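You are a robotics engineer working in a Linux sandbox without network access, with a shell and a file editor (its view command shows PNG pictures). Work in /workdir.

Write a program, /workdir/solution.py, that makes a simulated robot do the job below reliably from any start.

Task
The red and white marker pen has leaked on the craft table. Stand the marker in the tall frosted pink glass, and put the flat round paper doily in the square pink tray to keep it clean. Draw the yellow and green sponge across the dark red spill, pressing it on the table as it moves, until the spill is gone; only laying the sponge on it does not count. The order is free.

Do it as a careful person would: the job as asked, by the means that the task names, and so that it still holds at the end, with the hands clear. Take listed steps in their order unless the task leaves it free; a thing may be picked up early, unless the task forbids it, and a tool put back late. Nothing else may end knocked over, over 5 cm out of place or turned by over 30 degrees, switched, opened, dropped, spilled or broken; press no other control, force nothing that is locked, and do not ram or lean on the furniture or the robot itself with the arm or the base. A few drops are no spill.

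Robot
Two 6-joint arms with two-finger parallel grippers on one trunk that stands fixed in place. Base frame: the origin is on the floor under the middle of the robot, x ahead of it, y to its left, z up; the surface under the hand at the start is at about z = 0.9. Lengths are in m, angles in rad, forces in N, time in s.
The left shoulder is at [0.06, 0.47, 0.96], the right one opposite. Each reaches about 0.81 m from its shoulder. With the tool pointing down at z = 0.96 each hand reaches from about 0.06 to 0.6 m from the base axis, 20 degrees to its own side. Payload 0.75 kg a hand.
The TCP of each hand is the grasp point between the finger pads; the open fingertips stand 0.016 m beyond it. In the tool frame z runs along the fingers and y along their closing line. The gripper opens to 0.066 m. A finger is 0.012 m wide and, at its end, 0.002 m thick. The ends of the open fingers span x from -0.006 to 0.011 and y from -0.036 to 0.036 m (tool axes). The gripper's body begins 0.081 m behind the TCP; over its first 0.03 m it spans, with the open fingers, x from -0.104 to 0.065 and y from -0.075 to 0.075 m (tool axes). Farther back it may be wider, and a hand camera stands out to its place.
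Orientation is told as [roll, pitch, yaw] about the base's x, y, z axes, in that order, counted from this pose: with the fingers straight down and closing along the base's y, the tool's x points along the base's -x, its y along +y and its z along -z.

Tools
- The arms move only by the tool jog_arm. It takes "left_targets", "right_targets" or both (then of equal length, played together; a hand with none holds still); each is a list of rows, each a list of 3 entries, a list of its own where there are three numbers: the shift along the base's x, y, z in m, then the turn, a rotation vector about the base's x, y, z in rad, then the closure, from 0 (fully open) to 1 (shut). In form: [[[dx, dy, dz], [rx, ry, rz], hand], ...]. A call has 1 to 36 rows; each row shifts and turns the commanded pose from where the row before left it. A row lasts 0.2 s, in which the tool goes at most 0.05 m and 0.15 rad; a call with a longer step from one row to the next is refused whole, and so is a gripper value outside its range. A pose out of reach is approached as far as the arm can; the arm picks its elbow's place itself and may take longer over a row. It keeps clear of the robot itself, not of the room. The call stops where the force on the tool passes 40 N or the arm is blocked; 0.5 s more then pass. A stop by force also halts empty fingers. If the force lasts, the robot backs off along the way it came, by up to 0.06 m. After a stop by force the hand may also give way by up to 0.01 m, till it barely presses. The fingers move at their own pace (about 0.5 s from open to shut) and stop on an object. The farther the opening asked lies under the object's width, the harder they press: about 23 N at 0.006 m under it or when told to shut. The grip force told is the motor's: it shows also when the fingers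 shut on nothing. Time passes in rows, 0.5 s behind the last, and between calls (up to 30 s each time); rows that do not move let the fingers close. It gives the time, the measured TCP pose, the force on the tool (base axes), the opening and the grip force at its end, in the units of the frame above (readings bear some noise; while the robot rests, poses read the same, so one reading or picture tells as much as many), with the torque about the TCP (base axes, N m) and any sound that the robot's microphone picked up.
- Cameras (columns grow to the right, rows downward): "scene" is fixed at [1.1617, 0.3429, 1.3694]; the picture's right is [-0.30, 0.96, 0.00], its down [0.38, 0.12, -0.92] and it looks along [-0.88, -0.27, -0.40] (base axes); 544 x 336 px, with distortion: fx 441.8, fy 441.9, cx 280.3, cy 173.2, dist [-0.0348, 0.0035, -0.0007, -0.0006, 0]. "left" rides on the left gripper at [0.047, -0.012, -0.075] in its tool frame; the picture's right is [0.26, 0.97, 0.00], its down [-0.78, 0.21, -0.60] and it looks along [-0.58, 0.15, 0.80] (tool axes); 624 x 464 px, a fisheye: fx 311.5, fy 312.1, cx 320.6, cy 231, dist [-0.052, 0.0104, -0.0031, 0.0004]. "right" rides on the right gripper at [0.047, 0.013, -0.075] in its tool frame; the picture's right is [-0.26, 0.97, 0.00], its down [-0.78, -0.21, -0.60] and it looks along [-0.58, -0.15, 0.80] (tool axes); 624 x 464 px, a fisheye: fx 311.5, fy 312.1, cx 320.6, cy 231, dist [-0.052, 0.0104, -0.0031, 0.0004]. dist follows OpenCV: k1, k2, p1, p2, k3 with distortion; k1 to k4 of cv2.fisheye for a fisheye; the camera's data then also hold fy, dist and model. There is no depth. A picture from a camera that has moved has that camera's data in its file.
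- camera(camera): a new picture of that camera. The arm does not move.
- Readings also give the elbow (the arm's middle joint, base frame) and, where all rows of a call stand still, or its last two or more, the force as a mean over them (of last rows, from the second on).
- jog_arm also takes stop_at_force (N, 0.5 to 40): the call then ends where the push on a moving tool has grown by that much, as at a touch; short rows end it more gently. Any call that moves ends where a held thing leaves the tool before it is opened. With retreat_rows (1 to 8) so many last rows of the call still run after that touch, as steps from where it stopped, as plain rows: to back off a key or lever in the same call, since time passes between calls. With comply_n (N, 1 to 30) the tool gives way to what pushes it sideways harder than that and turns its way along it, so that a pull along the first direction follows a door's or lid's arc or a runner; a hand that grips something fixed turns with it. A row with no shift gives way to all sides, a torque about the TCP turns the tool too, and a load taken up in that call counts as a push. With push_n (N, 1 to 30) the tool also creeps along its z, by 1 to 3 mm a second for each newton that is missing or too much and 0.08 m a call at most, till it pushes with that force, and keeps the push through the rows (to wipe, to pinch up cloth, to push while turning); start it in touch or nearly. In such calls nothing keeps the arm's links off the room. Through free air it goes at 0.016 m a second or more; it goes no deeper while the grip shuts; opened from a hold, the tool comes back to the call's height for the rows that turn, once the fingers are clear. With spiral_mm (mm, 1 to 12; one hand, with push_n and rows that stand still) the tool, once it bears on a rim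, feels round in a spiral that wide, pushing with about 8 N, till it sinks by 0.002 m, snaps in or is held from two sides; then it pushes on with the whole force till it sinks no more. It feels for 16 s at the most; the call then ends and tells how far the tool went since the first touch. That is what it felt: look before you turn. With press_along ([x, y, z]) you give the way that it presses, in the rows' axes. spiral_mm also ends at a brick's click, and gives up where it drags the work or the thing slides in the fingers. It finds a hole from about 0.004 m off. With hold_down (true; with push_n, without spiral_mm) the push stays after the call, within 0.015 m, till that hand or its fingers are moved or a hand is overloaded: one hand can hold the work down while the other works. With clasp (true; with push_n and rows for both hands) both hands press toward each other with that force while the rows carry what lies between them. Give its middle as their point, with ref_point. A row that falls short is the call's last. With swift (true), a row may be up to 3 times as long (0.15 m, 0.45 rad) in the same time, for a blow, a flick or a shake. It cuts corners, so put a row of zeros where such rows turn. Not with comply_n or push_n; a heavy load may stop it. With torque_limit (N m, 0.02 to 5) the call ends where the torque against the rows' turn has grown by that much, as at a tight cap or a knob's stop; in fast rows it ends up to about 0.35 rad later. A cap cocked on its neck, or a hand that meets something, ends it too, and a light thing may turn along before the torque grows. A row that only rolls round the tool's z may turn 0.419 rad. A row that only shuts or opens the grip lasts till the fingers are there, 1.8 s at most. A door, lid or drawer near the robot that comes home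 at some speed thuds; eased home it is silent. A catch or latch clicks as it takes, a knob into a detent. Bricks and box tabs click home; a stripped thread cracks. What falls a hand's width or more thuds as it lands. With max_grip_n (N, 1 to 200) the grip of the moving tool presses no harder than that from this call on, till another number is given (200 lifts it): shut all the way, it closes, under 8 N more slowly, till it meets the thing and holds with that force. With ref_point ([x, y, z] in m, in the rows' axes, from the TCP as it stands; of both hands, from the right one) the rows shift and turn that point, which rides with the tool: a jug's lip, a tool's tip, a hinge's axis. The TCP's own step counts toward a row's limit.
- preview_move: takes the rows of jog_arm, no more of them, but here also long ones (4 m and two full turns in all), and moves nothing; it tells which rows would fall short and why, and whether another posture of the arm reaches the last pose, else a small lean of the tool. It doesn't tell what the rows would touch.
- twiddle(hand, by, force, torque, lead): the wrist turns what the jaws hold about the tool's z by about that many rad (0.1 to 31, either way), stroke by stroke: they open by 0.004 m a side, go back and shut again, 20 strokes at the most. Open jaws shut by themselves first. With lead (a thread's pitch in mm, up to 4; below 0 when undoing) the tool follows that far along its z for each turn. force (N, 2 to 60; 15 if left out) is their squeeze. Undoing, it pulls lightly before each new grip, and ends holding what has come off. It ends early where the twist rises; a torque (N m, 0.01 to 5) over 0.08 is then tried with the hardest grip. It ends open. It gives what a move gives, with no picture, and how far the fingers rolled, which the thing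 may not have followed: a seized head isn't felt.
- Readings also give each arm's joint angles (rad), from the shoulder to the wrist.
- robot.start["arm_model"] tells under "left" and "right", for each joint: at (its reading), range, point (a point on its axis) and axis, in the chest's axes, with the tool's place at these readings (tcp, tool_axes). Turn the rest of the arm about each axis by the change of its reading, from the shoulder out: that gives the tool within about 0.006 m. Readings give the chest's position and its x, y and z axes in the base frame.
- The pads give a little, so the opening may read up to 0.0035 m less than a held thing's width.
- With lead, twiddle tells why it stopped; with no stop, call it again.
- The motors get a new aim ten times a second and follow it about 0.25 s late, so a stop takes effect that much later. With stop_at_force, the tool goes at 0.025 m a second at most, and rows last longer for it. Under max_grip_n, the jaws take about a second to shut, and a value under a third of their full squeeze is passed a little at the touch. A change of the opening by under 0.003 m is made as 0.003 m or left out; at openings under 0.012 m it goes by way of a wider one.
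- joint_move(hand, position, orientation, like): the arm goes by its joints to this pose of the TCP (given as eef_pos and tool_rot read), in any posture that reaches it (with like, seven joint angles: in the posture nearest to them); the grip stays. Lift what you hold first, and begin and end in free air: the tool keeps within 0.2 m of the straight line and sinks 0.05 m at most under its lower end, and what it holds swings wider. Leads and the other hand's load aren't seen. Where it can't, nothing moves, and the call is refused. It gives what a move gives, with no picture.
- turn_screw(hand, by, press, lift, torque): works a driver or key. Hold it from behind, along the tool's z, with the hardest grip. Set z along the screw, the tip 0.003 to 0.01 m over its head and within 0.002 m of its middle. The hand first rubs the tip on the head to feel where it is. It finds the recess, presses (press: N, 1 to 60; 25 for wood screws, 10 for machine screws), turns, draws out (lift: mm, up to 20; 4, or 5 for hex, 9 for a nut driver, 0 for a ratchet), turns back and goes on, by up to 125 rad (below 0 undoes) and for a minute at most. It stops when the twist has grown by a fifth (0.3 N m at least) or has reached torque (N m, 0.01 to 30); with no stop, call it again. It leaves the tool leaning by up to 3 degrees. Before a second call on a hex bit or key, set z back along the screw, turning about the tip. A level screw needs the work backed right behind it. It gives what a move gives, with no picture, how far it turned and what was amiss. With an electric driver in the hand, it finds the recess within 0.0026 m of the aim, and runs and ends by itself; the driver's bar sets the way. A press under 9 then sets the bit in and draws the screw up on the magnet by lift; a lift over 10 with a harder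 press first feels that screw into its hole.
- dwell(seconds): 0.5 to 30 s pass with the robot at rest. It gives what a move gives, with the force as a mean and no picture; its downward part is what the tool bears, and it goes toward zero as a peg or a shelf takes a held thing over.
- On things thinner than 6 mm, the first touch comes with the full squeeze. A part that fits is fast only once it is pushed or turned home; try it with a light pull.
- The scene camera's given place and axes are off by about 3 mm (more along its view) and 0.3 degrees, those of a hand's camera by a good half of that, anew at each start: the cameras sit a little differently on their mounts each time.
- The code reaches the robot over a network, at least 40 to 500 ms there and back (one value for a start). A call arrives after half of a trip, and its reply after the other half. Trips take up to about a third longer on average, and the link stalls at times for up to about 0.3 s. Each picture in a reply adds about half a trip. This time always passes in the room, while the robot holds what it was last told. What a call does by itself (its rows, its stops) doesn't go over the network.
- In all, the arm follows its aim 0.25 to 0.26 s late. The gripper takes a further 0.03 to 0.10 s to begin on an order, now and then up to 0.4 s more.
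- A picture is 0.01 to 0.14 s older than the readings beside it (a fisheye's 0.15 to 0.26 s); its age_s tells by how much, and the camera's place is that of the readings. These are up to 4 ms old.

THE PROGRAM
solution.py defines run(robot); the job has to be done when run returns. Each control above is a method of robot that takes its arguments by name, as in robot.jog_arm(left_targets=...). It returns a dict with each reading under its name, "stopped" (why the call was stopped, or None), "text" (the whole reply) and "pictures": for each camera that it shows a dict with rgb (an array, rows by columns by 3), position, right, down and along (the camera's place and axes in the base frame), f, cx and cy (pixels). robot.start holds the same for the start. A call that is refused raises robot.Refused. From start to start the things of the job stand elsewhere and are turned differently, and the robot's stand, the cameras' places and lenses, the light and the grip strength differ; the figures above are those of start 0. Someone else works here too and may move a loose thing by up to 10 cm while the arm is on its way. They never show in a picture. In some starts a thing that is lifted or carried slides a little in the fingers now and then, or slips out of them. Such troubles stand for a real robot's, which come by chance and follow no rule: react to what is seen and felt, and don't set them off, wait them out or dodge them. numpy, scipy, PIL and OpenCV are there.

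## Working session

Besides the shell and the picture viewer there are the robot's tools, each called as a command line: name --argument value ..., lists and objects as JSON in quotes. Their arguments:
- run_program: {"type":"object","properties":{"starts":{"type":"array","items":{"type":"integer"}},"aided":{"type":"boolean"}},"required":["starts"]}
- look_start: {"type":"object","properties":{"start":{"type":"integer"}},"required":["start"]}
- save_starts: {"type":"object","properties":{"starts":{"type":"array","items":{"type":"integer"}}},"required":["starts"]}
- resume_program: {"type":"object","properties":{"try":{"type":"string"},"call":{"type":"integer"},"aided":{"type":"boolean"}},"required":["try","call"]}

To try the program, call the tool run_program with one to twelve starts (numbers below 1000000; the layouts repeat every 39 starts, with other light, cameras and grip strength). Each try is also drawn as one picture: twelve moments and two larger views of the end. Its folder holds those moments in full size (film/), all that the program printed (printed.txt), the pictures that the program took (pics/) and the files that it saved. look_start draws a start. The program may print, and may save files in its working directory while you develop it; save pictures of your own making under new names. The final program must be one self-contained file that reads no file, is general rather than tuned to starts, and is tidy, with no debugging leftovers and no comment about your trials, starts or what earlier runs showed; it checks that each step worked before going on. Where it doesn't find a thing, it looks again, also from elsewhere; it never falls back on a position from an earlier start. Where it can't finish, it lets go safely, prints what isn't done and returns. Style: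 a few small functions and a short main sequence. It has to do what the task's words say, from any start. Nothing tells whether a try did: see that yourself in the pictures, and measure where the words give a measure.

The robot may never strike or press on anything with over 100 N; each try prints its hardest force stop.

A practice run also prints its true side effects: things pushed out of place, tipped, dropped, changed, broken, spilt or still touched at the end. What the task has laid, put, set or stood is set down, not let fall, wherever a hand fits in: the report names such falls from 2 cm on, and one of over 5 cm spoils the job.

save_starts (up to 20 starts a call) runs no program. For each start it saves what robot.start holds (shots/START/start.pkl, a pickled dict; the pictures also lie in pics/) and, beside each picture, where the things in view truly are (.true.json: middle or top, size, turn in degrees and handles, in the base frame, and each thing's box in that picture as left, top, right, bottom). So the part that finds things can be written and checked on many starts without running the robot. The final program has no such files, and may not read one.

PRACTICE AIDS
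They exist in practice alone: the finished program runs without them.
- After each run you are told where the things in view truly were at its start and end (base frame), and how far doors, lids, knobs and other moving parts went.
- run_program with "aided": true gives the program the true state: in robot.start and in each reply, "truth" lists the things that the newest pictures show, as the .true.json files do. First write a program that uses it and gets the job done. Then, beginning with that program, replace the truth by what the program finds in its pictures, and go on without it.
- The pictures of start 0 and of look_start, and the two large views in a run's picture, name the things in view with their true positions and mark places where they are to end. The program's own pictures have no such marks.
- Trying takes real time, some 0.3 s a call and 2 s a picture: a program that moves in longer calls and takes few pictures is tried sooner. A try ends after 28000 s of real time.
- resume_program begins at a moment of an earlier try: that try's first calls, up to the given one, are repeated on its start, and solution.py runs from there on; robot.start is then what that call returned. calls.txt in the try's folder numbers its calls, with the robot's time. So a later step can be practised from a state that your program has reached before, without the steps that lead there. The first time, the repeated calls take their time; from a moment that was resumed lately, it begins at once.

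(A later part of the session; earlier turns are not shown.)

```bash
cd /workdir; cat src/b_find.py src/c_plan.py
```

```text
# ---------------------------------------------------------------- finding things

def ramp(value, low, high):
    return np.clip((value - low) / (high - low), 0, 1)


def colours(rgb):
    """How much each pixel belongs to each kind of surface, from 0 to 1."""
    smooth = cv2.GaussianBlur(rgb.astype(np.float32), (0, 0), 0.8) + 5
    red, yellow = np.log(smooth[..., 0] / smooth[..., 1]), np.log(smooth[..., 1] / smooth[..., 2])
    tint, lit = yellow - red, ramp(smooth[..., 0], 80, 120)
    wood = ramp(tint, 0.05, 0.17) * ramp(red, -0.15, -0.05) * lit
    neutral = ramp(red, 0.32, 0.2) * ramp(red, -0.15, -0.05) * lit
    inky = ramp(yellow - 0.5 * red, -0.14, -0.06)
    return {"wood": wood,
            "green": ramp(red, -0.05, -0.25) * ramp(yellow, 0.08, 0.2),
            "red": ramp(red, 0.3, 0.55) * (1 - inky),
            "ink": ramp(red, 0.3, 0.42) * inky * ramp(smooth[..., 1], 150, 120),
            "pink": ramp(red, 0.08, 0.2) * ramp(tint, 0.05, -0.03) * lit,
            "white": ramp(np.log(np.abs(red) + 0.05), -0.6, -3) * lit,
            "pale": neutral * ramp(tint, 0.17, 0.05),
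            "frosted": neutral * ramp(tint / np.median(np.r_[tint[wood > 0.9], 0.25]), 0.8, 0.25)}


def evidence(views, kind, points):
    """Whether the pictures show that kind of surface at these points: 1 yes, -1 no, 0 not seen."""
    total, weights = 0.0, 0.02
    for view in views:
        if view.colours is None:
            view.colours = colours(view.rgb)
        sight = view.pose()[0] - points
        steep = np.clip(sight[..., 2] / np.linalg.norm(sight, axis=2), 0, 1)
        weight = view.sample(view.free, points) * steep ** 3
        total, weights = total + weight * (2 * view.sample(view.colours[kind], points) - 1), weights + weight
    return total / weights


def line(start, end, count=8):
    return np.linspace(start, end, count)


def ring(radius, count=24):
    return radius * np.array([toward(a)[:2] for a in np.linspace(0, 2 * np.pi, count, endpoint=False)])


def box(half_length, half_width):
    """Points on the straight sides of a rectangle."""
    half = np.concatenate([line((-0.7 * half_length, half_width), (0.7 * half_length, half_width), 6),
                           line((half_length, -0.7 * half_width), (half_length, 0.7 * half_width), 6)])
    return np.concatenate([half, -half])


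# What each thing looks like: (kind of surface, height over the table, weight, points in its own axes).
LOOKS = {
    "marker": [("red", 0.009, 1.5, line((0.03, 0), (0.064, 0))), ("pale", 0.009, 1, line((-0.05, 0), (0.018, 0))),
               ("red", 0.009, 0.3, line((-0.064, 0), (-0.061, 0), 2)),
               ("wood", 0.009, -1, box(0.065, 0.006)), ("wood", 0.009, 1.5, box(0.071, 0.012))],
    "sponge": [("green", 0.029, 1, box(0.042, 0.027)), ("green", 0.029, 0.5, box(0.025, 0.012)),
               ("green", 0.029, -1, box(0.048, 0.033))],
    "tray": [("pink", 0.021, 1, box(0.096, 0.096)), ("wood", 0.021, -0.5, box(0.096, 0.096)),
             ("pink", 0.021, -1, box(0.104, 0.104)), ("wood", 0.004, -0.5, box(0.05, 0.05))],
    "doily": [("pale", 0, 1, ring(0.077, 36)), ("pale", 0, 0.5, ring(0.045)), ("wood", 0, 1.5, ring(0.087, 36))],
    "glass": [("frosted", z, sign * weight, ring(radius - sign * 0.002)) for sign in (1, -1)
              for z, radius, weight in ((0.003, 0.02, 1), (0.06, 0.023, 1), (0.115, 0.026, 3))],
    "laid doily": [("white", 0.004, 1, ring(0.03)), ("white", 0.004, 1, ring(0.075, 36)),
                   ("white", 0.004, -2, ring(0.087, 36))],
    "standing marker": [("red", 0.138, 1, ring(0.004))],
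}
SIZES = {"marker": (0.068, 0.009, 0.018, 0.005), "sponge": (0.045, 0.03, 0.032, 0.005),
         "tray": (0.1, 0.1, 0.022, 0.015), "doily": (0.085, 0.085, 0.001, 0.085),
         "glass": (0.026, 0.026, 0.115, 0.026), "standing marker": (0.015, 0.015, 0.142, 0.015)}
SYMMETRY = {"marker": 2 * np.pi, "sponge": np.pi, "tray": np.pi / 2}
WORKSPACE = np.array([0.2, -0.62]), np.array([0.66, 0.56])


class Thing:
    """A thing's pose on the table; fit is the share of its looks that was found there."""

    def __init__(self, name, place, yaw=0.0, fit=1.0):
        self.name, self.place, self.yaw, self.fit = name, at_height(place, TABLE), yaw, fit

    def local(self, points):
        return (np.asarray(points) - self.place) @ turn(0, 0, self.yaw)

    def gap(self, points):
        """The distance of points from this thing, taken as an upright box with round corners."""
        half_length, half_width, height, corner = SIZES[self.name]
        local = self.local(points)
        beyond = np.abs(local[..., :2]) - (half_length - corner, half_width - corner)
        aside = np.linalg.norm(np.maximum(beyond, 0), axis=-1) + np.minimum(beyond.max(axis=-1), 0) - corner
        above = local[..., 2] - height
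        return np.where(above > 0, np.hypot(np.maximum(aside, 0), above), aside)

    def footprint(self):
        points = grid(self.place - 0.14, self.place + 0.14, 0.005).reshape(-1, 3)
        return points[self.gap(points) < 0]

    def is_near(self, other, distance, angle):
        return np.linalg.norm(self.place - other.place) < distance and abs(self.yaw - other.yaw) < angle


def match(name, views, low, high, covers=(), yaw=0.0, any_yaw=True):
    """The pose in this area, turned as little as may be from this yaw, at which a thing's looks best fit."""
    pitch, corner, layers = 0.002, np.array(low[:2]) - 0.14, {}
    for kind, z in {part[:2] for part in LOOKS[name]}:
        points = grid(corner, np.array(high[:2]) + 0.14, pitch, TABLE + z)
        layers[kind, z] = evidence(views, kind, points)
        for cover in covers:
            layers[kind, z][cover.gap(points) < 0.004] = 0
    parts = [(cv2.GaussianBlur(layers[kind, z], (0, 0), 1), weight, points) for kind, z, weight, points in LOOKS[name]]

    def scores(spots, yaw):
        total = 0
        for layer, weight, points in parts:
            where = (spots[:, None] + points @ turn(0, 0, yaw)[:2, :2].T - corner) / pitch
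            total += weight * ndimage.map_coordinates(layer, where.T, order=1).mean(axis=0)
        return total / sum(abs(weight) for _, weight, _ in parts)

    sweep = SYMMETRY.get(name, 0) * any_yaw
    spots = grid(low, np.array(high) + 0.001, 0.005)[..., :2].reshape(-1, 2)
    yaws = yaw + np.arange(-sweep / 2, sweep / 2 + 0.01, 0.13)
    for step, yaw_step in ((0.0015, 0.03), (0.0004, 0.008), (0, 0)):
        fits = np.array([scores(spots, yaw) for yaw in yaws])
        which, where = np.unravel_index(fits.argmax(), fits.shape)
        spot, yaw = spots[where], yaws[which]
        spots = spot + step * np.mgrid[-4:5, -4:5].reshape(2, -1).T
        yaws = yaw + yaw_step * np.arange(-4, 5) * (name in SYMMETRY)
    return Thing(name, spot, yaw, fits.max())


def ink_spots(views, low, high, covers):
    """The points of the table top in this area that are stained."""
    points = grid(low, high, 0.002)
    stained = evidence(views, "ink", points) > 0
    for cover in covers:
        stained &= cover.gap(points) > 0.015
    labels, count = ndimage.label(ndimage.binary_opening(stained))
    return sorted((points[labels == label] for label in range(1, count + 1)), key=len, reverse=True)


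def clutter(views, low, high, known):
    """The points in this area that are not bare table, leaving out the known things."""
    points = grid(low, high, 0.005)
    taken = ndimage.binary_opening(evidence(views, "wood", points) < -0.3)
    for thing in known:
        taken &= thing.gap(points) > 0.02
    return points[taken]


def near_edge(views, y):
    """The x at which the table begins."""
    points = grid((0.17, y - 0.25), (0.38, y + 0.25), 0.001)
    wood = ndimage.gaussian_filter1d(evidence(views, "wood", points).mean(axis=1), 2, order=1, mode="nearest")
    return points[wood.argmax(), 0, 0]


# ---------------------------------------------------------------- getting about

SURE = {"marker": 0.5, "sponge": 0.5, "tray": 0.45, "doily": 0.3, "glass": 0.19}
COVERS = {"doily": ("tray", "sponge"), "glass": ("tray",)}

# A pose for the hand, the offset that it comes from, and how well it suits.
Option = namedtuple("Option", "position axes offset liking")


def bulk(arm, position, axes, load=()):
    """Balls (middles, radii) that fill the hand, its load and the forearm at this pose; the fingers come first."""
    hand = [(0.002, sign * (arm.width() / 2 + y), z, radius) for y, z, radius in
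            ((0.002, 0.01, 0.008), (0.012, -0.025, 0.016), (0.02, -0.06, 0.024)) for sign in (-1, 1)]
    hand += [(0, -0.055, -0.096, 0.022), (0, 0.055, -0.096, 0.022), (0.042, 0, -0.096, 0.028), (-0.08, 0, -0.1, 0.028),
             (-0.03, 0, -0.105, 0.032), (0, 0, -0.15, 0.045), (0, 0, -HAND, 0.045), *load]
    hand, q = np.array(hand), inverse(arm.side, position, axes)
    elbow = shoulder(arm.side) + UPPER_ARM * turn(0, 0, q[0]) @ turn(0, q[1] + ELBOW_BEND, 0) @ UP
    forearm = np.linspace(position - HAND * axes[:, 2], elbow, 5)
    return np.concatenate([position + hand[:, :3] @ axes.T, forearm]), np.r_[hand[:, 3], [0.04] * 5]


def carried(position, axes, thing, goal):
    """Where a hand that grips the thing at this pose is when the thing has come to the goal."""
    spin = turn(0, 0, goal.yaw - thing.yaw)
    return goal.place + spin @ (position - thing.place), spin @ axes


class Table:
    """The two arms, and what they have seen on the table."""

    def __init__(self, robot):
        self.left, self.right = self.arms = [Arm(robot, side) for side in SIDES]
        self.things, self.homes = {}, {}  # where the things are, and where they were when first touched
        self.edge = self.spill = self.clutter = None

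    def survey(self, lower=0.0):
        for arm in self.arms:
            arm.park()
        return [view for arm in self.arms if not arm.held for view in survey(arm, lower)]

    def study(self):
        """Calibrate the arms and find everything."""
        views = self.survey()
        if calibrate(self.arms, views) > 1:
            views += self.survey(0.02)
            if calibrate(self.arms, views) > 1:
                raise Failed("the arms could not be calibrated")
        for name in ("marker", "sponge", "tray", "glass", "doily"):
            self.things[name] = match(name, views, *WORKSPACE, self.covers(name))
        self.edge = near_edge(views, self.things["doily"].place[1])
        self.clutter = clutter(views, (self.edge + 0.015, -0.75), (0.8, 0.75), self.others())
        spots = ink_spots(views, (self.edge + 0.02, -0.5), (0.65, 0.5), self.others("glass", "doily"))
        if not spots:
            raise Failed("the spill was not found")
        self.spill = spots[0]

    def nearer_arm(self, point):
        return self.left if point[1] > 0 else self.right

    def covers(self, name):
        return [self.things[other] for other in COVERS.get(name, ())]

    def others(self, *names):
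        return [thing for name, thing in self.things.items() if name not in names]

    def room(self, arm, poses, ignored=None, load=()):
        """The least gap that the arm leaves to the table and the things on it at these poses."""
        middles, radii = (np.array(part) for part in zip(*(bulk(arm, *pose, load) for pose in poses)))
        gaps = [np.min(thing.gap(middles) - radii) for thing in self.others("doily", arm.held, ignored)]
        ground = np.where(middles[..., 0] + radii > self.edge, TABLE, PLATFORM)
        return min(*gaps, np.min((middles[..., 2] - radii - ground)[:, 6:]))

    def travel(self, arm, position, axes, lowest=1.08):
        """With the other arm out of the way, go up, across as low as there is room for, and down to a pose."""
        (self.left if arm is self.right else self.right).park()
        start, first = arm.pose()
        turns = np.linspace(inverse(arm.side, start, first), inverse(arm.side, position, axes), 15)
        for z in np.arange(lowest, 1.25, 0.02):
            ends = [at_height(end, max(end[2], z)) for end in (start, position)]
            way = [(spot, forward(arm.side, q)[1]) for spot, q in zip(np.linspace(*ends, 15), turns)]
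            if self.room(arm, way, load=arm.load) > 0.025:
                break
        if ends[0][2] > start[2] + 0.005:
            arm.move(ends[0] + 0.015 * UP, first)
        arm.move(ends[1], axes)
        if ends[1][2] > position[2]:
            arm.move(position, axes)

    def looks(self, arm, point):
        """Pictures that show this point past the fingers, each from another side."""
        radial = bearing(point - shoulder(arm.side))
        for aside, least in ((0.0, -0.2), (0.8, 0.1), (-0.8, 0.1)):
            for lean, distance in itertools.product(np.arange(least, 0.8, 0.1), (0.3, 0.27, 0.33)):
                axes = attitude(radial + aside, lean)
                position = point - axes @ (0.047 - 0.2 * distance, 0, distance - 0.075)
                if ease(arm.side, position, axes) > 0.1 and position[2] > 1.08:
                    self.travel(arm, position, axes)
                    yield arm.look()
                    break

    def refit(self, name, views, reach):
        """The best fit for the thing in these pictures, within that reach of its last place."""
        last = self.things[name]
        thing = match(name, views, last.place - reach, last.place + reach, self.covers(name), last.yaw, reach > 0)
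        dev("fit", thing, len(views), reach)
        return thing

    def find(self, arm, name, least=1):
        """Look for the thing where it was, from several sides if need be, and then on the whole table."""
        for again in (False, True):
            if again:
                self.things[name] = match(name, self.survey(), *WORKSPACE, self.covers(name), self.things[name].yaw)
            views = []
            for view in self.looks(arm, self.things[name].place + UP * SIZES[name][2] / 2):
                views.append(view)
                if len(views) >= least and (thing := self.refit(name, views, 0.13)).fit > SURE[name]:
                    self.things[name] = thing
                    return thing
        raise Failed(f"the {name} was not found")

    def rate(self, arm, options, ignored=None):
        """The worth of the option that suits, is easy to reach and leaves room on the way in; and that option."""
        def worth(position, axes, offset, liking):
            slack = min(ease(arm.side, position, axes), ease(arm.side, position + offset, axes))
            way = [(position + step, axes) for step in (0 * offset, offset / 2, offset, offset + 0.05 * UP)]
            room = self.room(arm, way, ignored) if slack > 0 else 0
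            return liking + min(slack, 0.25) + 20 * min(room, 0.025) if room > 0.004 else -np.inf

        return max([(-np.inf, None)] + [(worth(*option), option) for option in options], key=lambda entry: entry[0])

    def best(self, arm, options, ignored=None):
        worth, option = self.rate(arm, options, ignored)
        if not option:
            raise Failed(f"the {arm.side} hand has no way to get there")
        dev("best", round(worth, 2), option.position, option.axes[:, 2].round(2))
        return option

    def free_place(self, name, suits):
        """The nearest place for this thing that suits and lies on bare table."""
        thing = self.things[name]
        for distance, angle in itertools.product(np.arange(0.02, 0.3, 0.015), np.arange(16) * np.pi / 8):
            goal = Thing(name, thing.place + distance * toward(angle), thing.yaw)
            if (goal.place[0] > self.edge + SIZES[name][0] and goal.gap(self.clutter).min() > 0.005
                    and all(other.gap(goal.footprint()).min() > 0.02 for other in self.others(name, "doily"))
                    and suits(goal)):
                return goal
        raise Failed(f"there is no free place for the {name}")

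    def approach(self, arm, name, options):
        """Stop short of the best of the thing's options, following it if it has been moved; returns that pose."""
        false_alarm = np.inf  # the fit of a close look that seemed poor though the thing had not been moved
        for _ in range(4):
            thing = self.things[name]
            position, axes, offset, _ = self.best(arm, options(thing), name)
            self.travel(arm, position + offset, axes)
            views = [arm.look()]
            here, around = self.refit(name, views, 0), self.refit(name, views, 0.05)
            if here.fit > min(max(around.fit - 0.03, SURE[name] / 2), 0.8 * false_alarm):
                if name in ("glass", "sponge") and here.fit > SURE[name]:
                    self.things[name] = here
                return carried(position, axes, thing, self.things[name])
            false_alarm = here.fit if self.find(arm, name).is_near(thing, 0.008, 0.1) else np.inf
        raise Failed(f"the {name} was not where it had been seen")

    def let_go(self, arm, opening=FULL_OPENING):
        """Open the fingers, and note where the thing they held has got to."""
        if arm.held:
            (start, first), (position, axes), thing = arm.source, arm.pose(), self.things[arm.held]
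            spin = axes @ first.T
            turned = bearing(thing.local(thing.place + spin @ toward(thing.yaw)))
            self.things[arm.held] = Thing(arm.held, position + spin @ (thing.place - start), thing.yaw + turned)
        arm.held, arm.load = None, []
        arm.open(opening)

    def clear_hands(self):
        """Put back whatever a hand still holds, and take the arms away."""
        for arm in self.arms:
            if arm.held and arm.holding():
                self.travel(arm, arm.source[0] + 0.03 * UP, arm.source[1], lowest=0.96)
                arm.settle(*arm.source, within=0.005, step=0.01)
            if not arm.parked:
                self.let_go(arm, min(arm.width() + 0.025, FULL_OPENING))
                if arm.pose()[0][2] < 1.06:
                    arm.shift(-0.06 * arm.pose()[1][:, 2])
                arm.open()
                arm.park()
```

```bash
cd /workdir; cat src/d_steps.py
```

```text
# ---------------------------------------------------------------- picking up and setting down

OPENINGS = {"marker": 0.045, "tray": 0.035}  # before and after the grip


def marker_grips(marker, behind=0.0):
    """Grips so far behind the marker's middle, leaning toward either end."""
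    for end, askew, lean in itertools.product((0, 1), (0, -0.12, 0.12, -0.25, 0.25), np.arange(0.15, 0.9, 0.1)):
        axes = attitude(marker.yaw + end * np.pi + askew, lean)
        position = marker.place - behind * toward(marker.yaw + end * np.pi) - axes @ (0.003, 0, FINGERTIP - 0.008)
        position[2] = TABLE + 0.003 - (axes @ (0.011, 0, FINGERTIP))[2]
        yield Option(position, axes, -0.06 * axes[:, 2], -0.05 * end - 1.2 * abs(askew) - 0.4 * abs(lean - 0.45))


def tray_grips(tray, doily):
    """Pinches on a wall, best on the doily's side: lifted there, the tray does not drag the doily along."""
    for side, along, lean in itertools.product(range(4), (-1, 1), (0.0, 0.15, 0.3, 0.45)):
        out = tray.yaw + side * np.pi / 2
        axes = attitude(out + along * np.pi / 2, lean)
        position = tray.place + 0.096 * toward(out) + 0.008 * UP - axes @ (0.011, 0, FINGERTIP)
        facing = toward(out) @ toward(bearing(doily.place - tray.place))
        yield Option(position, axes, 0.07 * UP, min(facing, 0.6) - 0.2 * lean)


def pick(table, arm, name, grips):
    """Close the fingers on a thing, by the best of its grips."""
    table.find(arm, name)
    arm.open(OPENINGS[name])
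    position, axes = table.approach(arm, name, grips)
    arm.settle(position + 0.025 * UP, axes, within=0.002)
    arm.settle(position, axes, step=0.01)
    thing, (half_length, half_width, height, _) = table.things[name], SIZES[name]
    table.homes.setdefault(name, thing)
    spine = line(half_width - half_length, half_length - half_width, 11)[:, None] * toward(thing.yaw)
    arm.take(name, thing.place + height / 2 * UP + spine, min(half_width, 0.03))


def set_down(table, arm, goal):
    position, axes = carried(*arm.source, table.things[arm.held], goal)
    if arm.held == "tray":
        arm.settle(arm.source[0] + 0.014 * UP, within=0.004, step=0.01)
    else:
        table.travel(arm, position + 0.03 * UP, axes, lowest=0.96)
    arm.settle(position + 0.014 * UP, axes, within=0.004, step=0.015)
    arm.settle(position, axes, step=0.01)
    table.let_go(arm, OPENINGS[arm.held])
    arm.shift(0.07 * UP)
    arm.open()


def move_thing(table, name, goal):
    """Set a thing at another place, with the arm that does it best."""
    def grips(arm, thing):
        options = marker_grips(thing) if name == "marker" else tray_grips(thing, table.things["doily"])
        return [grip for grip in options if ease(arm.side, *carried(grip.position, grip.axes, thing, goal)) > 0]

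    arm = max(table.arms, key=lambda each: table.rate(each, grips(each, table.things[name]), name)[0])
    pick(table, arm, name, lambda thing: grips(arm, thing))
    set_down(table, arm, goal)
    if not table.find(arm, name).is_near(goal, 0.03, 0.35):
        raise Failed(f"the {name} did not stay where it was set")


def tray_home(table):
    """Put the tray back where it was, if it has been handled."""
    if "tray" in table.homes and not table.find(table.left, "tray").is_near(table.homes["tray"], 0.03, 0.35):
        move_thing(table, "tray", table.homes["tray"])


# ---------------------------------------------------------------- the marker

PEN_HALF, PEN_GRIP = 0.0675, 0.054  # from the pen's middle to its ends, and to where it is gripped
GLASS_TOP, GLASS_FLOOR = TABLE + 0.115, TABLE + 0.009

# A held pen in the tool's axes: its free end, and the way from the fingers to that end.
Pen = namedtuple("Pen", "tip way")


def end_grips(marker):
    return marker_grips(marker, PEN_GRIP)


def pen_in_hand(table, arm):
    """See by its two red ends how the pen sits in the fingers, in which it may have swung or slid."""
    view, marker, (start, first), (position, axes) = arm.look(), table.things["marker"], arm.source, arm.pose()
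    capward = -np.sign(marker.local(start)[0])
    along = first.T @ toward(bearing(np.cross(first[:, 1], UP)))
    pivot = first.T @ (marker.place + 0.009 * UP - PEN_GRIP * capward * toward(marker.yaw) - start) * (1, 0, 1)
    redness = np.maximum(*(colours(view.rgb)[kind] for kind in ("red", "ink")))
    marks = np.arange(-0.0665, 0.085, 0.002)
    red = ((capward * marks > 0.024) | (capward * marks < -0.059)) & (marks < PEN_HALF)
    weights = np.r_[np.where(red, 1.0, -0.5), 4, -4]
    fits = []
    for tilt, slide in itertools.product(np.arange(-0.6, 1.3, 0.01), np.arange(-0.014, 0.02, 0.001)):
        way = turn(0, tilt, 0) @ along
        facing = np.cross((0, 1, 0), way)
        facing *= np.sign(facing @ (view.mount[0] - pivot))
        middle = pivot + (PEN_GRIP + slide) * way
        points = np.concatenate([middle + marks[:, None] * way + 0.007 * facing,
                                 middle - PEN_HALF * way - np.outer((0.006, 0.012), facing)])
        seen = 2 * view.sample(redness, (position + points @ axes.T)[None])[0] - 1
        fits.append((seen @ weights / np.abs(weights).sum(), Pen(middle + PEN_HALF * way, way), tilt, slide))
    fit, pen, tilt, slide = max(fits, key=lambda entry: entry[0])
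    dev("pen", round(fit, 2), round(tilt, 2), round(slide, 3), "mid", position + axes @ (pen.tip - PEN_HALF * pen.way), (axes @ pen.way).round(2), dev_truth("marker"))
    if fit < 0.6:
        raise Failed("the marker is not seen in the hand")
    arm.load = [(*(pen.tip - back * pen.way), 0.012) for back in line(0.007, 0.128, 11)]
    return pen


def upright(heading, pen):
    """Tool axes at which the held pen points straight down."""
    return attitude(heading, np.arctan2(pen.way[2], -pen.way[0]) - np.pi / 2)


def insertions(glass, pen):
    """Poses with the pen in the glass; on the way in, the glass shows in the gap between the fingers."""
    for heading in np.arange(0, 2 * np.pi, 0.2):
        axes = upright(heading, pen)
        position = at_height(glass.place, GLASS_FLOOR + 0.006) - axes @ pen.tip
        offset = 0.125 * UP + 0.04 * axes[:, 1] - 0.04 * toward(heading)
        yield Option(position, axes, offset, min(ease("right", position + offset, axes), 0.4))


def hang_over_glass(table, arm):
    """Bring the held pen upright over the glass; returns the pose at which it is in."""
    pen = pen_in_hand(table, arm)
    _, axes = table.approach(arm, "glass", lambda glass: insertions(glass, pen))
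    heading, mouth = bearing(np.cross(axes[:, 1], UP)), at_height(table.things["glass"].place, GLASS_TOP + 0.015)
    for _ in range(4):
        aimed, axes = pen, upright(heading, pen)
        if ease(arm.side, mouth - axes @ pen.tip, axes) < -0.05:
            break
        arm.settle(mouth - axes @ pen.tip, axes, within=0.002)
        pen = pen_in_hand(table, arm)
        if np.linalg.norm(pen.tip - aimed.tip) < 0.004:
            return at_height(mouth, GLASS_FLOOR + 0.006) - axes @ pen.tip, axes
        arm.shift(0.03 * UP)
    raise Failed("the marker does not hold still in the fingers")


def marker_stands(table, arm):
    """Whether the marker's red end shows just above the glass, from two sides."""
    place = table.things["glass"].place
    views = list(itertools.islice(table.looks(arm, place + 0.08 * UP), 2))
    top = match("standing marker", views, place - 0.015, place + 0.015)
    dev("top", top, len(views))
    if top.fit > 0.4:
        table.things["marker"] = top
    return top.fit > 0.4


def stand_marker(table):
    arm = table.right
    if table.things["glass"].gap(table.things["marker"].place) < 0.06 and marker_stands(table, arm):
        return
    if table.rate(arm, end_grips(table.things["marker"]), "marker")[0] < 0.25:
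        handy = table.free_place("marker", lambda goal: table.rate(arm, end_grips(goal), "marker")[0] > 0.5)
        move_thing(table, "marker", handy)
    table.find(arm, "glass", least=2)
    pick(table, arm, "marker", end_grips)
    arm.shift(0.06 * UP)
    position, axes = hang_over_glass(table, arm)
    position[2] = max(position[2], GLASS_TOP + 0.018)
    arm.settle(position + 0.06 * UP, axes, within=0.004)
    arm.settle(position, axes, within=0.004)
    table.let_go(arm, 0.04)
    arm.shift(-0.05 * axes[:, 2] + 0.03 * UP)
    arm.shift(0.06 * UP)
    arm.open()
    if not marker_stands(table, arm):
        raise Failed("the marker does not stand in the glass")


# ---------------------------------------------------------------- the sponge and the spill

FINGER_GAP = 0.026  # between the fingertips that press on the sponge
RUB = 0.04  # how far the sponge is to travel over each bit of ink


def waypoints(start, goal, pitch):
    count = int(np.linalg.norm(goal.place - start.place) / pitch) + 2
    places, yaws = np.linspace(start.place, goal.place, count), np.linspace(start.yaw, goal.yaw, count)
    return [Thing(start.name, place, yaw) for place, yaw in zip(places, yaws)]


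def sponge_presses(table, arm, sponge, goal):
    """Poses from which two fingertips draw the sponge to the goal; pressed behind its middle, it does not roll."""
    spot = sponge.place - 0.025 * toward(bearing(goal.place - sponge.place))
    way = waypoints(sponge, goal, 0.03)
    for other in table.others("sponge"):
        gaps = [other.gap(pose.footprint()).min() for pose in way]
        if min(gaps) < min(gaps[0] - 0.001, 0.012):
            return
    for heading, lean in itertools.product(sponge.yaw + np.arange(24) * np.pi / 12, (0.15, 0.3, 0.45, 0.6, 0.75)):
        axes = attitude(heading, lean)
        tips = spot + np.outer((-1, 1), (FINGER_GAP / 2 + 0.002) * axes[:, 1])
        if sponge.gap(tips).max() < -0.003 and tips[:, 0].min() > table.edge + 0.008:
            position = spot + 0.0255 * UP - axes @ (0.009, 0, FINGERTIP)
            poses = [carried(position, axes, sponge, pose) for pose in way]
            slack = ease(arm.side, *poses[-1])
            if slack > 0.05 and table.room(arm, poses, "sponge") > 0.008:
                yield Option(position, axes, 0.05 * UP, min(slack, 0.25) - 0.3 * lean)


def drawing_arm(table, sponge, goal):
    """The arm that can best draw the sponge straight to the goal, if either can."""
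    worths = [table.rate(arm, sponge_presses(table, arm, sponge, goal), "sponge")[0] for arm in table.arms]
    return table.arms[np.argmax(worths)] if max(worths) > -np.inf else None


def stroke(table, arm, goal):
    """Press the sponge on the table and draw it to the goal; returns the poses that it was seen to go between."""
    arm.open()
    position, axes = table.approach(arm, "sponge", lambda sponge: sponge_presses(table, arm, sponge, goal))
    sponge = table.things["sponge"]
    table.homes.setdefault("sponge", sponge)
    arm.open(FINGER_GAP)
    arm.settle(position + 0.025 * UP, axes, within=0.002)
    arm.settle(position, axes, within=0.002, step=0.008)
    for pose in waypoints(sponge, goal, 0.025)[1:]:
        arm.move(*carried(position, axes, sponge, pose), step=0.012)
        dev("drag", pose.place[:2].round(3), dev_truth("sponge"))
    arm.shift(0.06 * UP)
    arm.open()
    table.things["sponge"] = goal
    return sponge, table.find(arm, "sponge")


def draw_sponge(table, goal):
    """Draw the sponge to the goal, straight or round a corner."""
    for _ in range(5):
        sponge = table.things["sponge"]
        if sponge.is_near(goal, 0.015, 0.3):
            return
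        aside = toward(bearing(goal.place - sponge.place) + np.pi / 2)
        corners = [Thing("sponge", (sponge.place + goal.place) / 2 + distance * sign * aside, goal.yaw)
                   for distance in (0.03, 0.06, 0.09, 0.13) for sign in (1, -1)]
        for stop in (goal, *(corner for corner in corners if corner.place[0] > table.edge + 0.05)):
            arm = drawing_arm(table, sponge, stop)
            if arm and (stop is goal or drawing_arm(table, stop, goal)):
                stroke(table, arm, stop)
                break
        else:
            raise Failed("there is no way to draw the sponge along")
    raise Failed("the sponge does not follow the fingers")


def sponge_home(table):
    """Draw the sponge back to where it was, but not over the table's edge."""
    if "sponge" in table.homes:
        home = table.homes["sponge"]
        table.find(table.nearer_arm(table.things["sponge"].place), "sponge")
        inward = np.clip(table.edge + 0.01 - home.footprint()[:, 0].min(), 0, 0.02)
        draw_sponge(table, Thing("sponge", home.place + (inward, 0, 0), home.yaw))


def rubbing(start, goal, points):
    """How far the sponge travels over each of these points on a stroke."""
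    covered = [pose.gap(points) < -0.007 for pose in waypoints(start, goal, 0.01)]
    return np.mean(covered, axis=0) * np.linalg.norm(goal.place - start.place)


def best_stroke(table, ink, wanted):
    """The arm and the goal of the stroke that gives the ink most of the rubbing it wants, and can be undone."""
    sponge = table.things["sponge"]
    yaw = table.homes.get("sponge", sponge).yaw
    places = grid(ink.min(axis=0) - 0.06, ink.max(axis=0) + 0.06, 0.015).reshape(-1, 3)
    goals = [Thing("sponge", place, yaw) for place in places if place[0] > table.edge + 0.05]

    def worth(goal):
        gain = np.minimum(rubbing(sponge, goal, ink), wanted).sum() / wanted.sum()
        return gain - 0.3 * np.linalg.norm(goal.place - sponge.place) if gain else -1

    for goal in sorted(goals, key=worth, reverse=True):
        arm = drawing_arm(table, sponge, goal)
        if arm and drawing_arm(table, goal, sponge):
            return arm, goal
    raise Failed("there is no way to draw the sponge to the spill")


def stains(table):
    """The points round the spill's place that show ink, looked at from two sides."""
    low, high = table.spill.min(axis=0), table.spill.max(axis=0)
    views = list(itertools.islice(table.looks(table.nearer_arm(low + high), (low + high) / 2), 2))
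    spots = ink_spots(views, low - 0.05, high + 0.05, table.others("glass", "doily"))
    dev("stains", [(len(s), s.mean(axis=0)[:2].round(3).tolist()) for s in spots])
    return np.concatenate([np.zeros((0, 3)), *spots])


def wipe_spill(table):
    """Draw the sponge to and fro until it has passed over all the ink, take it away, and look."""
    table.find(table.nearer_arm(table.things["sponge"].place), "sponge")
    ink = stains(table)[::3]
    wanted = np.full(len(ink), RUB)
    for _ in range(8):
        if np.any(wanted > RUB / 2):
            wanted = np.maximum(wanted - rubbing(*stroke(table, *best_stroke(table, ink, wanted)), ink), 0)
    sponge_home(table)
    if len(stains(table)):
        raise Failed("some of the spill is left")


def tidy_up(table):
    tray_home(table)
    sponge_home(table)
```

```bash
cd /workdir; cat src/e_doily.py src/x_main.py src/z_log.py; cat sq.sh mk.sh pk.py; cat off.py; ls runs | tail -12
```

```text
# ---------------------------------------------------------------- the doily

DOILY_RADIUS = SIZES["doily"][0]
INSIDE_EDGE = 0.042  # how far from the table's edge the doily's middle is to lie for the pinch


def sideways(heading, pitch):
    """Tool axes with the fingers one above the other, pointing to the heading and down by the pitch."""
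    return attitude(heading, np.pi / 2 - pitch, np.pi / 2)


def edge_pinches(place, edge):
    """Pinches on the part of a doily at this place that hangs over the table's edge."""
    for heading in line(-0.5, 0.5, 11):
        axes = sideways(heading, 0.25)
        tips = place - toward(heading) * (place[0] - edge + 0.012 + 0.01 * abs(heading)) / np.cos(heading)
        position, offset = tips - FINGERTIP * axes[:, 2], -0.055 * toward(heading)
        if min(ease("left", position + step, axes) for step in (offset, 0.1 * UP)) > 0.1:
            yield Option(position, axes, offset, -0.3 * abs(heading))


def doily_route(table):
    """Points on a way from the doily to the table's edge: one that needs little cleared away, and is short."""
    doily, home = table.things["doily"], table.homes.get("tray", table.things["tray"])

    def worth(way):
        gaps = {name: thing.gap(way).min() - DOILY_RADIUS for name, thing in table.things.items()}
        return (min(gaps["glass"], gaps["marker"], 0.03), min(home.gap(way[-1]) - DOILY_RADIUS, 0.015),
                int(gaps["sponge"] > 0.012) + int(gaps["tray"] > 0.012), -np.linalg.norm(way[-1] - way[0]))

    ends = [np.array([table.edge + INSIDE_EDGE, y, TABLE]) for y in np.arange(-0.15, 0.3, 0.01)]
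    return max((np.linspace(doily.place, end, 12) for end in ends if any(edge_pinches(end, table.edge))), key=worth)


def doily_presses(doily, goal):
    """Poses with the fingertips on the doily's middle, from which they can slide it to the goal."""
    radial = bearing((doily.place + goal) / 2 - shoulder("left"))
    for askew, lean in itertools.product((0, -0.5, 0.5), (0.0, 0.15, 0.3, 0.45, 0.6)):
        axes = attitude(radial + askew, lean)
        position = doily.place - axes @ (0.011, 0, FINGERTIP)
        if ease("left", position + goal - doily.place, axes) > 0.1:
            yield Option(position, axes, -0.06 * axes[:, 2], -0.3 * lean - 0.1 * abs(askew))


def slide_doily(table, goal):
    arm, planned = table.left, table.things["doily"]
    position, axes = table.approach(arm, "doily", lambda doily: doily_presses(doily, goal))
    doily = table.things["doily"]
    if doily.is_near(planned, 0.02, 1):
        arm.open(0)
        arm.settle(position + 0.006 * UP, axes)
        arm.shift(-0.017 * UP, step=0.005)
        for _ in range(2):
            arm.shift(at_height(position + goal - doily.place - arm.pose()[0], 0), step=0.012)
        arm.shift(0.07 * UP)
        arm.open()
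        table.things["doily"] = Thing("doily", goal)


def clear_of(route, thing, margin):
    return thing.gap(route).min() > DOILY_RADIUS + margin


def doily_to_edge(table):
    """Clear a way and slide the doily along it, until it hangs over the table's edge."""
    for _ in range(6):
        doily = table.find(table.left, "doily")
        if doily.place[0] < table.edge + INSIDE_EDGE + 0.012 and any(edge_pinches(doily.place, table.edge)):
            return
        table.find(table.left, "tray")
        route = doily_route(table)
        dev("route", route[-1])
        if not clear_of(route, table.things["sponge"], 0.004):
            draw_sponge(table, table.free_place("sponge", lambda goal: clear_of(route, goal, 0.025)
                                                and drawing_arm(table, table.things["sponge"], goal)))
        elif not clear_of(route, table.things["tray"], 0.004):
            move_thing(table, "tray", table.free_place("tray", lambda goal: clear_of(route, goal, 0.015)))
        else:
            slide_doily(table, route[-1])
    raise Failed("the doily could not be slid to the table's edge")


def pick_doily(table, arm):
    """Pinch the overhanging doily; returns how far its middle lies beyond the fingertips."""
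    doily = table.find(arm, "doily")
    arm.open(0.045)
    position, axes, offset, _ = table.best(arm, edge_pinches(doily.place, table.edge))
    table.travel(arm, position + offset + 0.05 * UP, axes)
    arm.settle(position + offset, axes, within=0.004)
    arm.settle(position, axes, step=0.012)
    ahead = np.linalg.norm((doily.place - position - FINGERTIP * axes[:, 2])[:2])
    disc = np.concatenate([ring(radius, count) for radius, count in ((0.08, 40), (0.055, 20), (0.03, 10))])
    arm.take("doily", position + (FINGERTIP + ahead) * axes[:, 2] + disc @ axes[:, ::2].T, 0.007)
    arm.shift(0.07 * UP - 0.3 * offset)
    return ahead


def layings(tray, ahead):
    """Poses at which the held doily slopes down onto the middle of the tray."""
    for askew in np.arange(0.15, 2.2, 0.15):
        heading = bearing(tray.place - shoulder("left")) + askew
        axes = sideways(heading, 0.7)
        position = tray.place - ahead * toward(heading) + 0.022 * UP - FINGERTIP * axes[:, 2]
        yield Option(position, axes, 0.13 * UP, -0.1 * abs(askew - 1.1))


def lay_doily(table, arm, ahead):
    position, axes = table.approach(arm, "tray", lambda tray: layings(tray, ahead))
    arm.settle(position + 0.07 * UP, axes, within=0.005)
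    arm.settle(position, axes, step=0.01)
    if not arm.holding():
        raise Failed("the doily has slipped out of the fingers")
    table.let_go(arm, 0.02)
    arm.shift(-0.045 * toward(bearing(axes[:, 2])) + 0.025 * UP, step=0.008)
    arm.shift(0.08 * UP)
    arm.open()


def doily_in_tray(table):
    """Whether the doily shows well inside the tray, from two sides."""
    views = list(itertools.islice(table.looks(table.left, table.things["tray"].place), 2))
    tray = table.refit("tray", views, 0.03)
    doily = match("laid doily", views, tray.place - 0.05, tray.place + 0.05)
    dev("laid", doily, dev_doily())
    if doily.fit < 0.26 or np.abs(tray.local(doily.place)).max() > 0.025:
        return False
    table.things.update(tray=tray, doily=Thing("doily", doily.place))
    return True


def put_doily(table):
    doily_to_edge(table)
    tray_home(table)
    lay_doily(table, table.left, pick_doily(table, table.left))
    if not doily_in_tray(table):
        raise Failed("the doily does not lie in the tray")


# ---------------------------------------------------------------- the job

def attempt(table, step, what, tries=4):
    """Do a step, clearing the hands and trying again when it fails; tells whether it is done."""
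    for _ in range(tries):
        try:
            step(table)
            return True
        except (Failed, table.left.robot.Refused) as trouble:
            print(f"Could not {what}: {trouble}")
        for _ in range(3):
            try:
                table.clear_hands()
                break
            except (Failed, table.left.robot.Refused) as trouble:
                print(f"Could not clear the hands: {trouble}")
    print(f"NOT DONE: {what}")
    return False


def run(robot):
    table = Table(robot)
    if attempt(table, Table.study, "find the things on the table", tries=2):
        attempt(table, stand_marker, "stand the marker in the glass")
        attempt(table, put_doily, "put the doily in the tray")
        attempt(table, wipe_spill, "wipe up the spill")
        attempt(table, tidy_up, "put the tray and the sponge back")
        attempt(table, Table.clear_hands, "take the hands away")


# ---- development logging (not part of the final program)
import pickle as _pk, time as _tm
np.set_printoptions(precision=4, suppress=True, linewidth=200)
LOG = []; TRUTH = {}; SPY = []
class Spy:
    def __init__(s, robot):
        s.r = robot; s.start = robot.start; s.Refused = robot.Refused; s.n = 0; s.arms = []; s.calls = open('moves.txt', 'w'); s.note(robot.start); SPY.append(s)
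    def note(s, r):
        for t in r.get('truth', []) or []:
            o = TRUTH.get(t['name'])
            if o and t['name'] in _NAMES.values() and np.linalg.norm(np.subtract(o['centre'], t['centre'])) > 0.008 and not any(_NAMES.get(a.held) == t['name'] for a in s.arms):
                print('   # MOVED', t['name'], o['centre'], t['centre'], o.get('yaw', ''), t.get('yaw', ''), file=s.calls)
            TRUTH[t['name']] = t
    def __getattr__(s, name):
        def call(**k):
            r = getattr(s.r, name)(**k); s.n += 1; s.note(r)
            if name == 'camera':
                pic = {a: b for a, b in r['pictures'][k['camera']].items() if a != 'rgb'}
                arm = [a for a in s.arms if a.side == k['camera']]
                LOG.append(dict(n=s.n, cam=k['camera'], pic=pic, truth=dict(TRUTH), reading={a: b for a, b in arm[0].reading.items() if a != 'pictures'} if arm else None,
                                errors=[a.errors.copy() for a in s.arms], load=list(arm[0].load) if arm else [], things={k: (t.name, t.place.copy(), t.yaw) for k, t in TABLES[0].things.items()}))
                _pk.dump(LOG, open('log.pkl', 'wb'))
                print(s.n, 'camera', k['camera'], file=s.calls, flush=True)
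            elif name == 'jog_arm':
                h = 'left' if 'left_targets' in k else 'right'
                a = [a for a in s.arms if a.side == h][0]; old = a.reading; a.reading = r; p, R = a.pose(); a.reading = old
                print(s.n, h[0], f"t={r['time_s']:.1f}", len(k[h + '_targets']), p, R[:, 2].round(2), 'F', r[h + '_contact_force'], 'w', r[h + '_grip_width'], r[h + '_finger_force'],
                      r['stopped'] or '', r.get('sound', ''), file=s.calls, flush=True)
            return r
        return call
_init = Arm.__init__
def _spy_init(self, robot, side):
    _init(self, robot, side)
    if isinstance(robot, Spy): robot.arms.append(self)
Arm.__init__ = _spy_init
TABLES = []
_tinit = Table.__init__
def _spy_tinit(self, robot): _tinit(self, robot); TABLES.append(self)
Table.__init__ = _spy_tinit
if 'run' in globals():
    _run = run
    def run(robot): _run(Spy(robot))
_NAMES = {'marker': 'marker pen', 'standing marker': 'marker pen', 'sponge': 'sponge', 'tray': 'doily tray', 'doily': 'flat paper doily', 'glass': 'frosted glass'}
def dev_truth(name):
    t = TRUTH.get(_NAMES.get(name))
    return '' if not t else f"true {t['centre']} {t.get('yaw', '')} {t.get('tilt', '')}"
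def dev_doily():
    d, t = TRUTH.get('flat paper doily'), TRUTH.get('doily tray')
    return '' if not d else f"{(np.array(d['centre']) - [*t['centre'][:2], 0.9]).round(3)} top {d['top_z']} open {d['lies_open']} z {[c[2] for c in d['own_corners']]}"
def dev(what, *a):
    if a and isinstance(a[0], Thing):
        t = a[0]; a = (t.name, *a[1:], f"fit {t.fit:.2f}", t.place[:2].round(3), f"{np.degrees(t.yaw):.0f}", dev_truth(t.name))
    print('   #', what, *a, file=SPY[0].calls if SPY else None, flush=True)
#!/bin/bash
# sq.sh run from to : compact log by call number
f=$(ls -d runs/$1 | tail -1)/moves.txt
grep -v "MOVED wooden\|MOVED pink tum" $f | awk -v a=$2 -v b=$3 '{ if ($1 ~ /^[0-9]+$/) n=$1; if (n>=a && n<=b) print }' | sed 's/; the commanded pose is now the measured one//; s/stopped in row//; s/ t=[0-9.]*//; s/  */ /g; s/\[ /[/g; s/, / /g' | grep -E "${4:-.}" | cut -c1-${5:-135}
#!/bin/bash
cd /workdir; cat src/a_core.py src/b_find.py src/c_plan.py src/d_steps.py src/e_doily.py ${1:+src/y_emb.py} src/${1:-x_main}.py src/z_log.py > solution.py; python3 -c "import solution"
"""pk.py run ncols scale n1 n2 ... : pictures by my call numbers"""
import sys,glob,cv2,pickle,os,numpy as np
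from dev import sheet
ims=[];lab=[]
n=int(sys.argv[1]); sc=float(sys.argv[2])
for a in sys.argv[3:]:
    if 'start' in a:
        d=sorted(glob.glob(f'/workdir/runs/{a}'))[-1]; L=pickle.load(open(d+'/log.pkl','rb'))
        fs=sorted((f for f in glob.glob(d+'/pics/*.png') if not os.path.basename(f).startswith('000')),key=lambda f:int(os.path.basename(f).split('_')[0])); continue
    i=min(range(len(L)),key=lambda i:abs(L[i]['n']-int(a))); im=cv2.imread(fs[i])
    im=cv2.copyMakeBorder(im,0,464-im.shape[0],0,624-im.shape[1],0)
    ims.append(cv2.resize(im,None,fx=sc,fy=sc,interpolation=cv2.INTER_AREA)); lab.append(f"{os.path.basename(d)[9:]}:{L[i]['n']}")
sheet(ims,n,'/workdir/pics/v.png',lab,rgb=False)
"""offline replay helpers"""
import sys,glob,pickle,os,types,numpy as np,cv2
from dev import sheet
np.set_printoptions(precision=4,suppress=True,linewidth=200)
def lib(*parts):
    m=types.ModuleType('sol'); src=''.join(open(f'/workdir/src/{p}.py').read() for p in parts); exec(compile(src,'sol','exec'),m.__dict__); return m
class R: start=None
def replay(S,run,final=True):
    d=sorted(glob.glob(f'/workdir/runs/{run}'))[-1]; L=pickle.load(open(d+'/log.pkl','rb'))
    fs=sorted((f for f in glob.glob(d+"/pics/*.png") if not os.path.basename(f).startswith("000")),key=lambda f:int(os.path.basename(f).split("_")[0]))
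    arms=[S.Arm(R,s) for s in S.SIDES]; views=[]
    for e,f in zip(L,fs):
        if e['cam']=='scene': continue
        assert e['cam'] in os.path.basename(f)
        a=arms[e['cam']=='right']; a.reading=e['reading']; pic=dict(e['pic']); pic['rgb']=cv2.imread(f)[...,::-1]
        a.load=e.get('load',[]); a.errors=e['errors'][e['cam']=='right']; v=S.View(a,pic); v.n=e['n']; v.things=e.get('things'); v.truth=e['truth']; v.name=os.path.basename(f)[:-4]; v.file=f; views.append(v)
    for a,e in zip(arms,L[-1]['errors']): a.errors=e
    return arms,views
def surveys(): return sorted((os.path.basename(d) for d in glob.glob('/workdir/runs/01[2345]_*') if os.path.exists(d+'/log.pkl')),key=lambda n:int(n.split('start')[1]))
def show(im): return np.ascontiguousarray(im[::-1,::-1])
020_start22
020_start7
021_start0
021_start22
021_start5
021_start7
022_start42
022_start45
022_start57
022_start60
022_start67
022_start75
```

```bash
cd /workdir; ./sq.sh 022_start60 60 130 "#"; echo ---; ./sq.sh 022_start67 60 170 "# pen"; python3 pk.py 2 1.0 022_start60 94 104 022_start67 77 116
```

```text
 # fit glass 2 0.13 fit 0.29 [0.414 -0.27 ] 0 true [0.418 -0.267 0.958] 66.0 0
 # fit marker 1 0.13 fit 0.76 [0.299 -0.255] 152 true [0.302 -0.25 0.909] 151.0 0
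 # best 0.7 [0.25 -0.2293 0.9222] [0.39 -0.2 -0.9 ]
 # fit marker 1 0 fit 0.62 [0.306 -0.259] 152 true [0.302 -0.25 0.909] 151.0 0
 # fit marker 1 0.05 fit 0.67 [0.309 -0.26 ] 152 true [0.302 -0.25 0.909] 151.0 0
 # fit marker 1 0.13 fit 0.77 [0.299 -0.254] 152 true [0.302 -0.25 0.909] 151.0 0
 # best 0.7 [0.2502 -0.2285 0.9222] [0.38 -0.2 -0.9 ]
 # fit marker 1 0 fit 0.62 [0.306 -0.259] 152 true [0.302 -0.25 0.909] 151.0 0
 # fit marker 1 0.05 fit 0.67 [0.309 -0.26 ] 152 true [0.302 -0.25 0.909] 151.0 0
 # pen 0.86 -0.1 -0.0 mid [0.298 -0.2565 0.9631] [0.88 -0.47 0.1 ] true [0.302 -0.253 0.958] 154.0 3
 # best 1.15 [0.4038 -0.2608 1.035 ] [0.69 -0.63 -0.35]
 # fit glass 1 0 fit 0.30 [0.409 -0.272] 0 true [0.418 -0.267 0.958] 66.0 0
 # fit glass 1 0.05 fit 0.30 [0.409 -0.272] 0 true [0.418 -0.267 0.958] 66.0 0
 # pen 0.86 1.27 -0.008 mid [0.4428 -0.3019 1.1422] [0.72 -0.66 -0.2 ] true [0.418 -0.273 1.101] 138.0 96
 # pen 0.95 0.0 0.002 mid [0.3683 -0.2354 1.1266] [-0.71 0.65 -0.29] true [0.375 -0.237 1.128] -42.0 21
 # pen 0.86 1.22 -0.007 mid [0.4417 -0.3018 1.1392] [0.7 -0.63 -0.34] true [0.413 -0.27 1.104] 132.0 91
 # pen 0.94 0.0 0.003 mid [0.3697 -0.2362 1.1274] [-0.69 0.63 -0.35] true [0.377 -0.238 1.129] -42.0 24
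 # fit glass 2 0.13 fit 0.29 [0.413 -0.269] 0 true [0.418 -0.267 0.958] 66.0 0
 # fit marker 1 0.13 fit 0.77 [0.298 -0.255] 153 true [0.301 -0.252 0.909] 152.0 18
 # best 0.7 [0.2496 -0.2303 0.9222] [0.39 -0.2 -0.9 ]
---
 # pen 0.51 0.68 -0.014 mid [0.3577 -0.0069 0.9223] [-0.45 0.62 -0.64] true [0.351 0.013 0.947] 124.0 5
 # pen 0.6 -0.16 0.002 mid [0.4327 0.0184 0.9602] [-0.31 0.94 0.15] true [0.439 0.015 0.953] 108.0 76
 # pen 0.6 -0.11 -0.0 mid [0.4311 0.0167 0.956 ] [-0.36 0.93 0.1 ] true [0.436 0.013 0.951] 112.0 68
 # pen 0.86 -0.04 0.003 mid [0.363 -0.2268 1.095 ] [0.07 -0.03 -1. ] true [0.365 -0.228 1.098] -32.0 92
 # pen 0.88 -0.03 0.005 mid [0.3611 -0.227 1.0954] [0.01 -0. -1. ] true [0.363 -0.228 1.1] -42.0 90
```

View /workdir/pics/v.png

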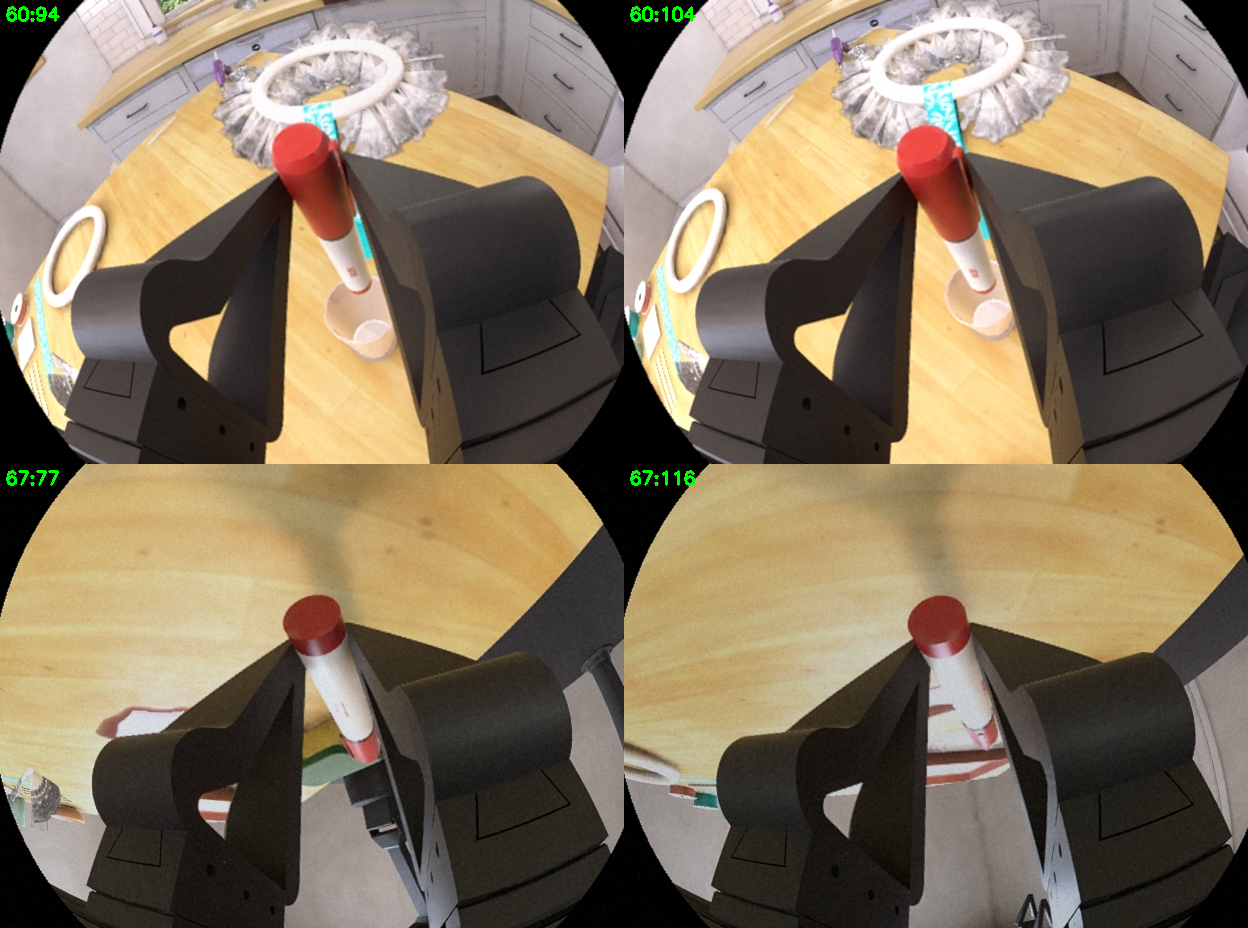

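```bash
cd /workdir; for d in runs/0*; do [ -f $d/moves.txt ] && awk -v d=$(basename $d) '{ if ($1 ~ /^[0-9]+$/) n=$1; if ($2=="pen") {s=s" "n":"$3"/"$4} } END {if (s) print d, s}' $d/moves.txt; done | cut -c1-260; echo; for d in runs/0*; do [ -f $d/moves.txt ] && awk -v d=$(basename $d) '{ if ($1 ~ /^[0-9]+$/) n=$1; if ($2=="top") {s=s" "n":"$7} } END {if (s) print d, s}' $d/moves.txt; done | cut -c1-200;  python3 pk.py 4 0.5 022_start75 101 103 111 113 022_start45 134 136 144 146
```

```text
016_start0  79:0.96/-0.01 88:0.91/-0.01
016_start22  105:0.98/-0.01
016_start5  112:0.87/-0.01 121:0.86/0.03 129:0.84/-0.14 134:0.91/0.03 139:0.85/0.03
022_start42  93:0.91/0.0 130:0.9/0.0 138:0.87/-0.01
022_start45  114:0.95/-0.02 123:0.86/-0.01
022_start57  77:0.93/-0.02 86:0.92/0.02 91:0.92/0.02
022_start60  85:0.86/-0.1 94:0.86/1.27 99:0.95/0.0 104:0.86/1.22 111:0.94/0.0 148:0.86/-0.08 157:0.86/1.14 162:0.93/0.0 167:0.86/1.18 174:0.94/0.0 243:0.86/-0.12 252:0.86/1.18 257:0.95/0.06 262:0.86/1.22 269:0.94/0.06
022_start67  77:0.51/0.68 116:0.6/-0.16 150:0.6/-0.11 159:0.86/-0.04 166:0.88/-0.03
022_start75  81:0.95/0.0 90:0.97/0.01

016_start0  101:0.93
016_start5  152:0.92
022_start42  151:0.94
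022_start45  136:0.33 146:0.69
022_start57  104:0.94
022_start67  180:0.91
022_start75  103:0.02 113:0.00
```

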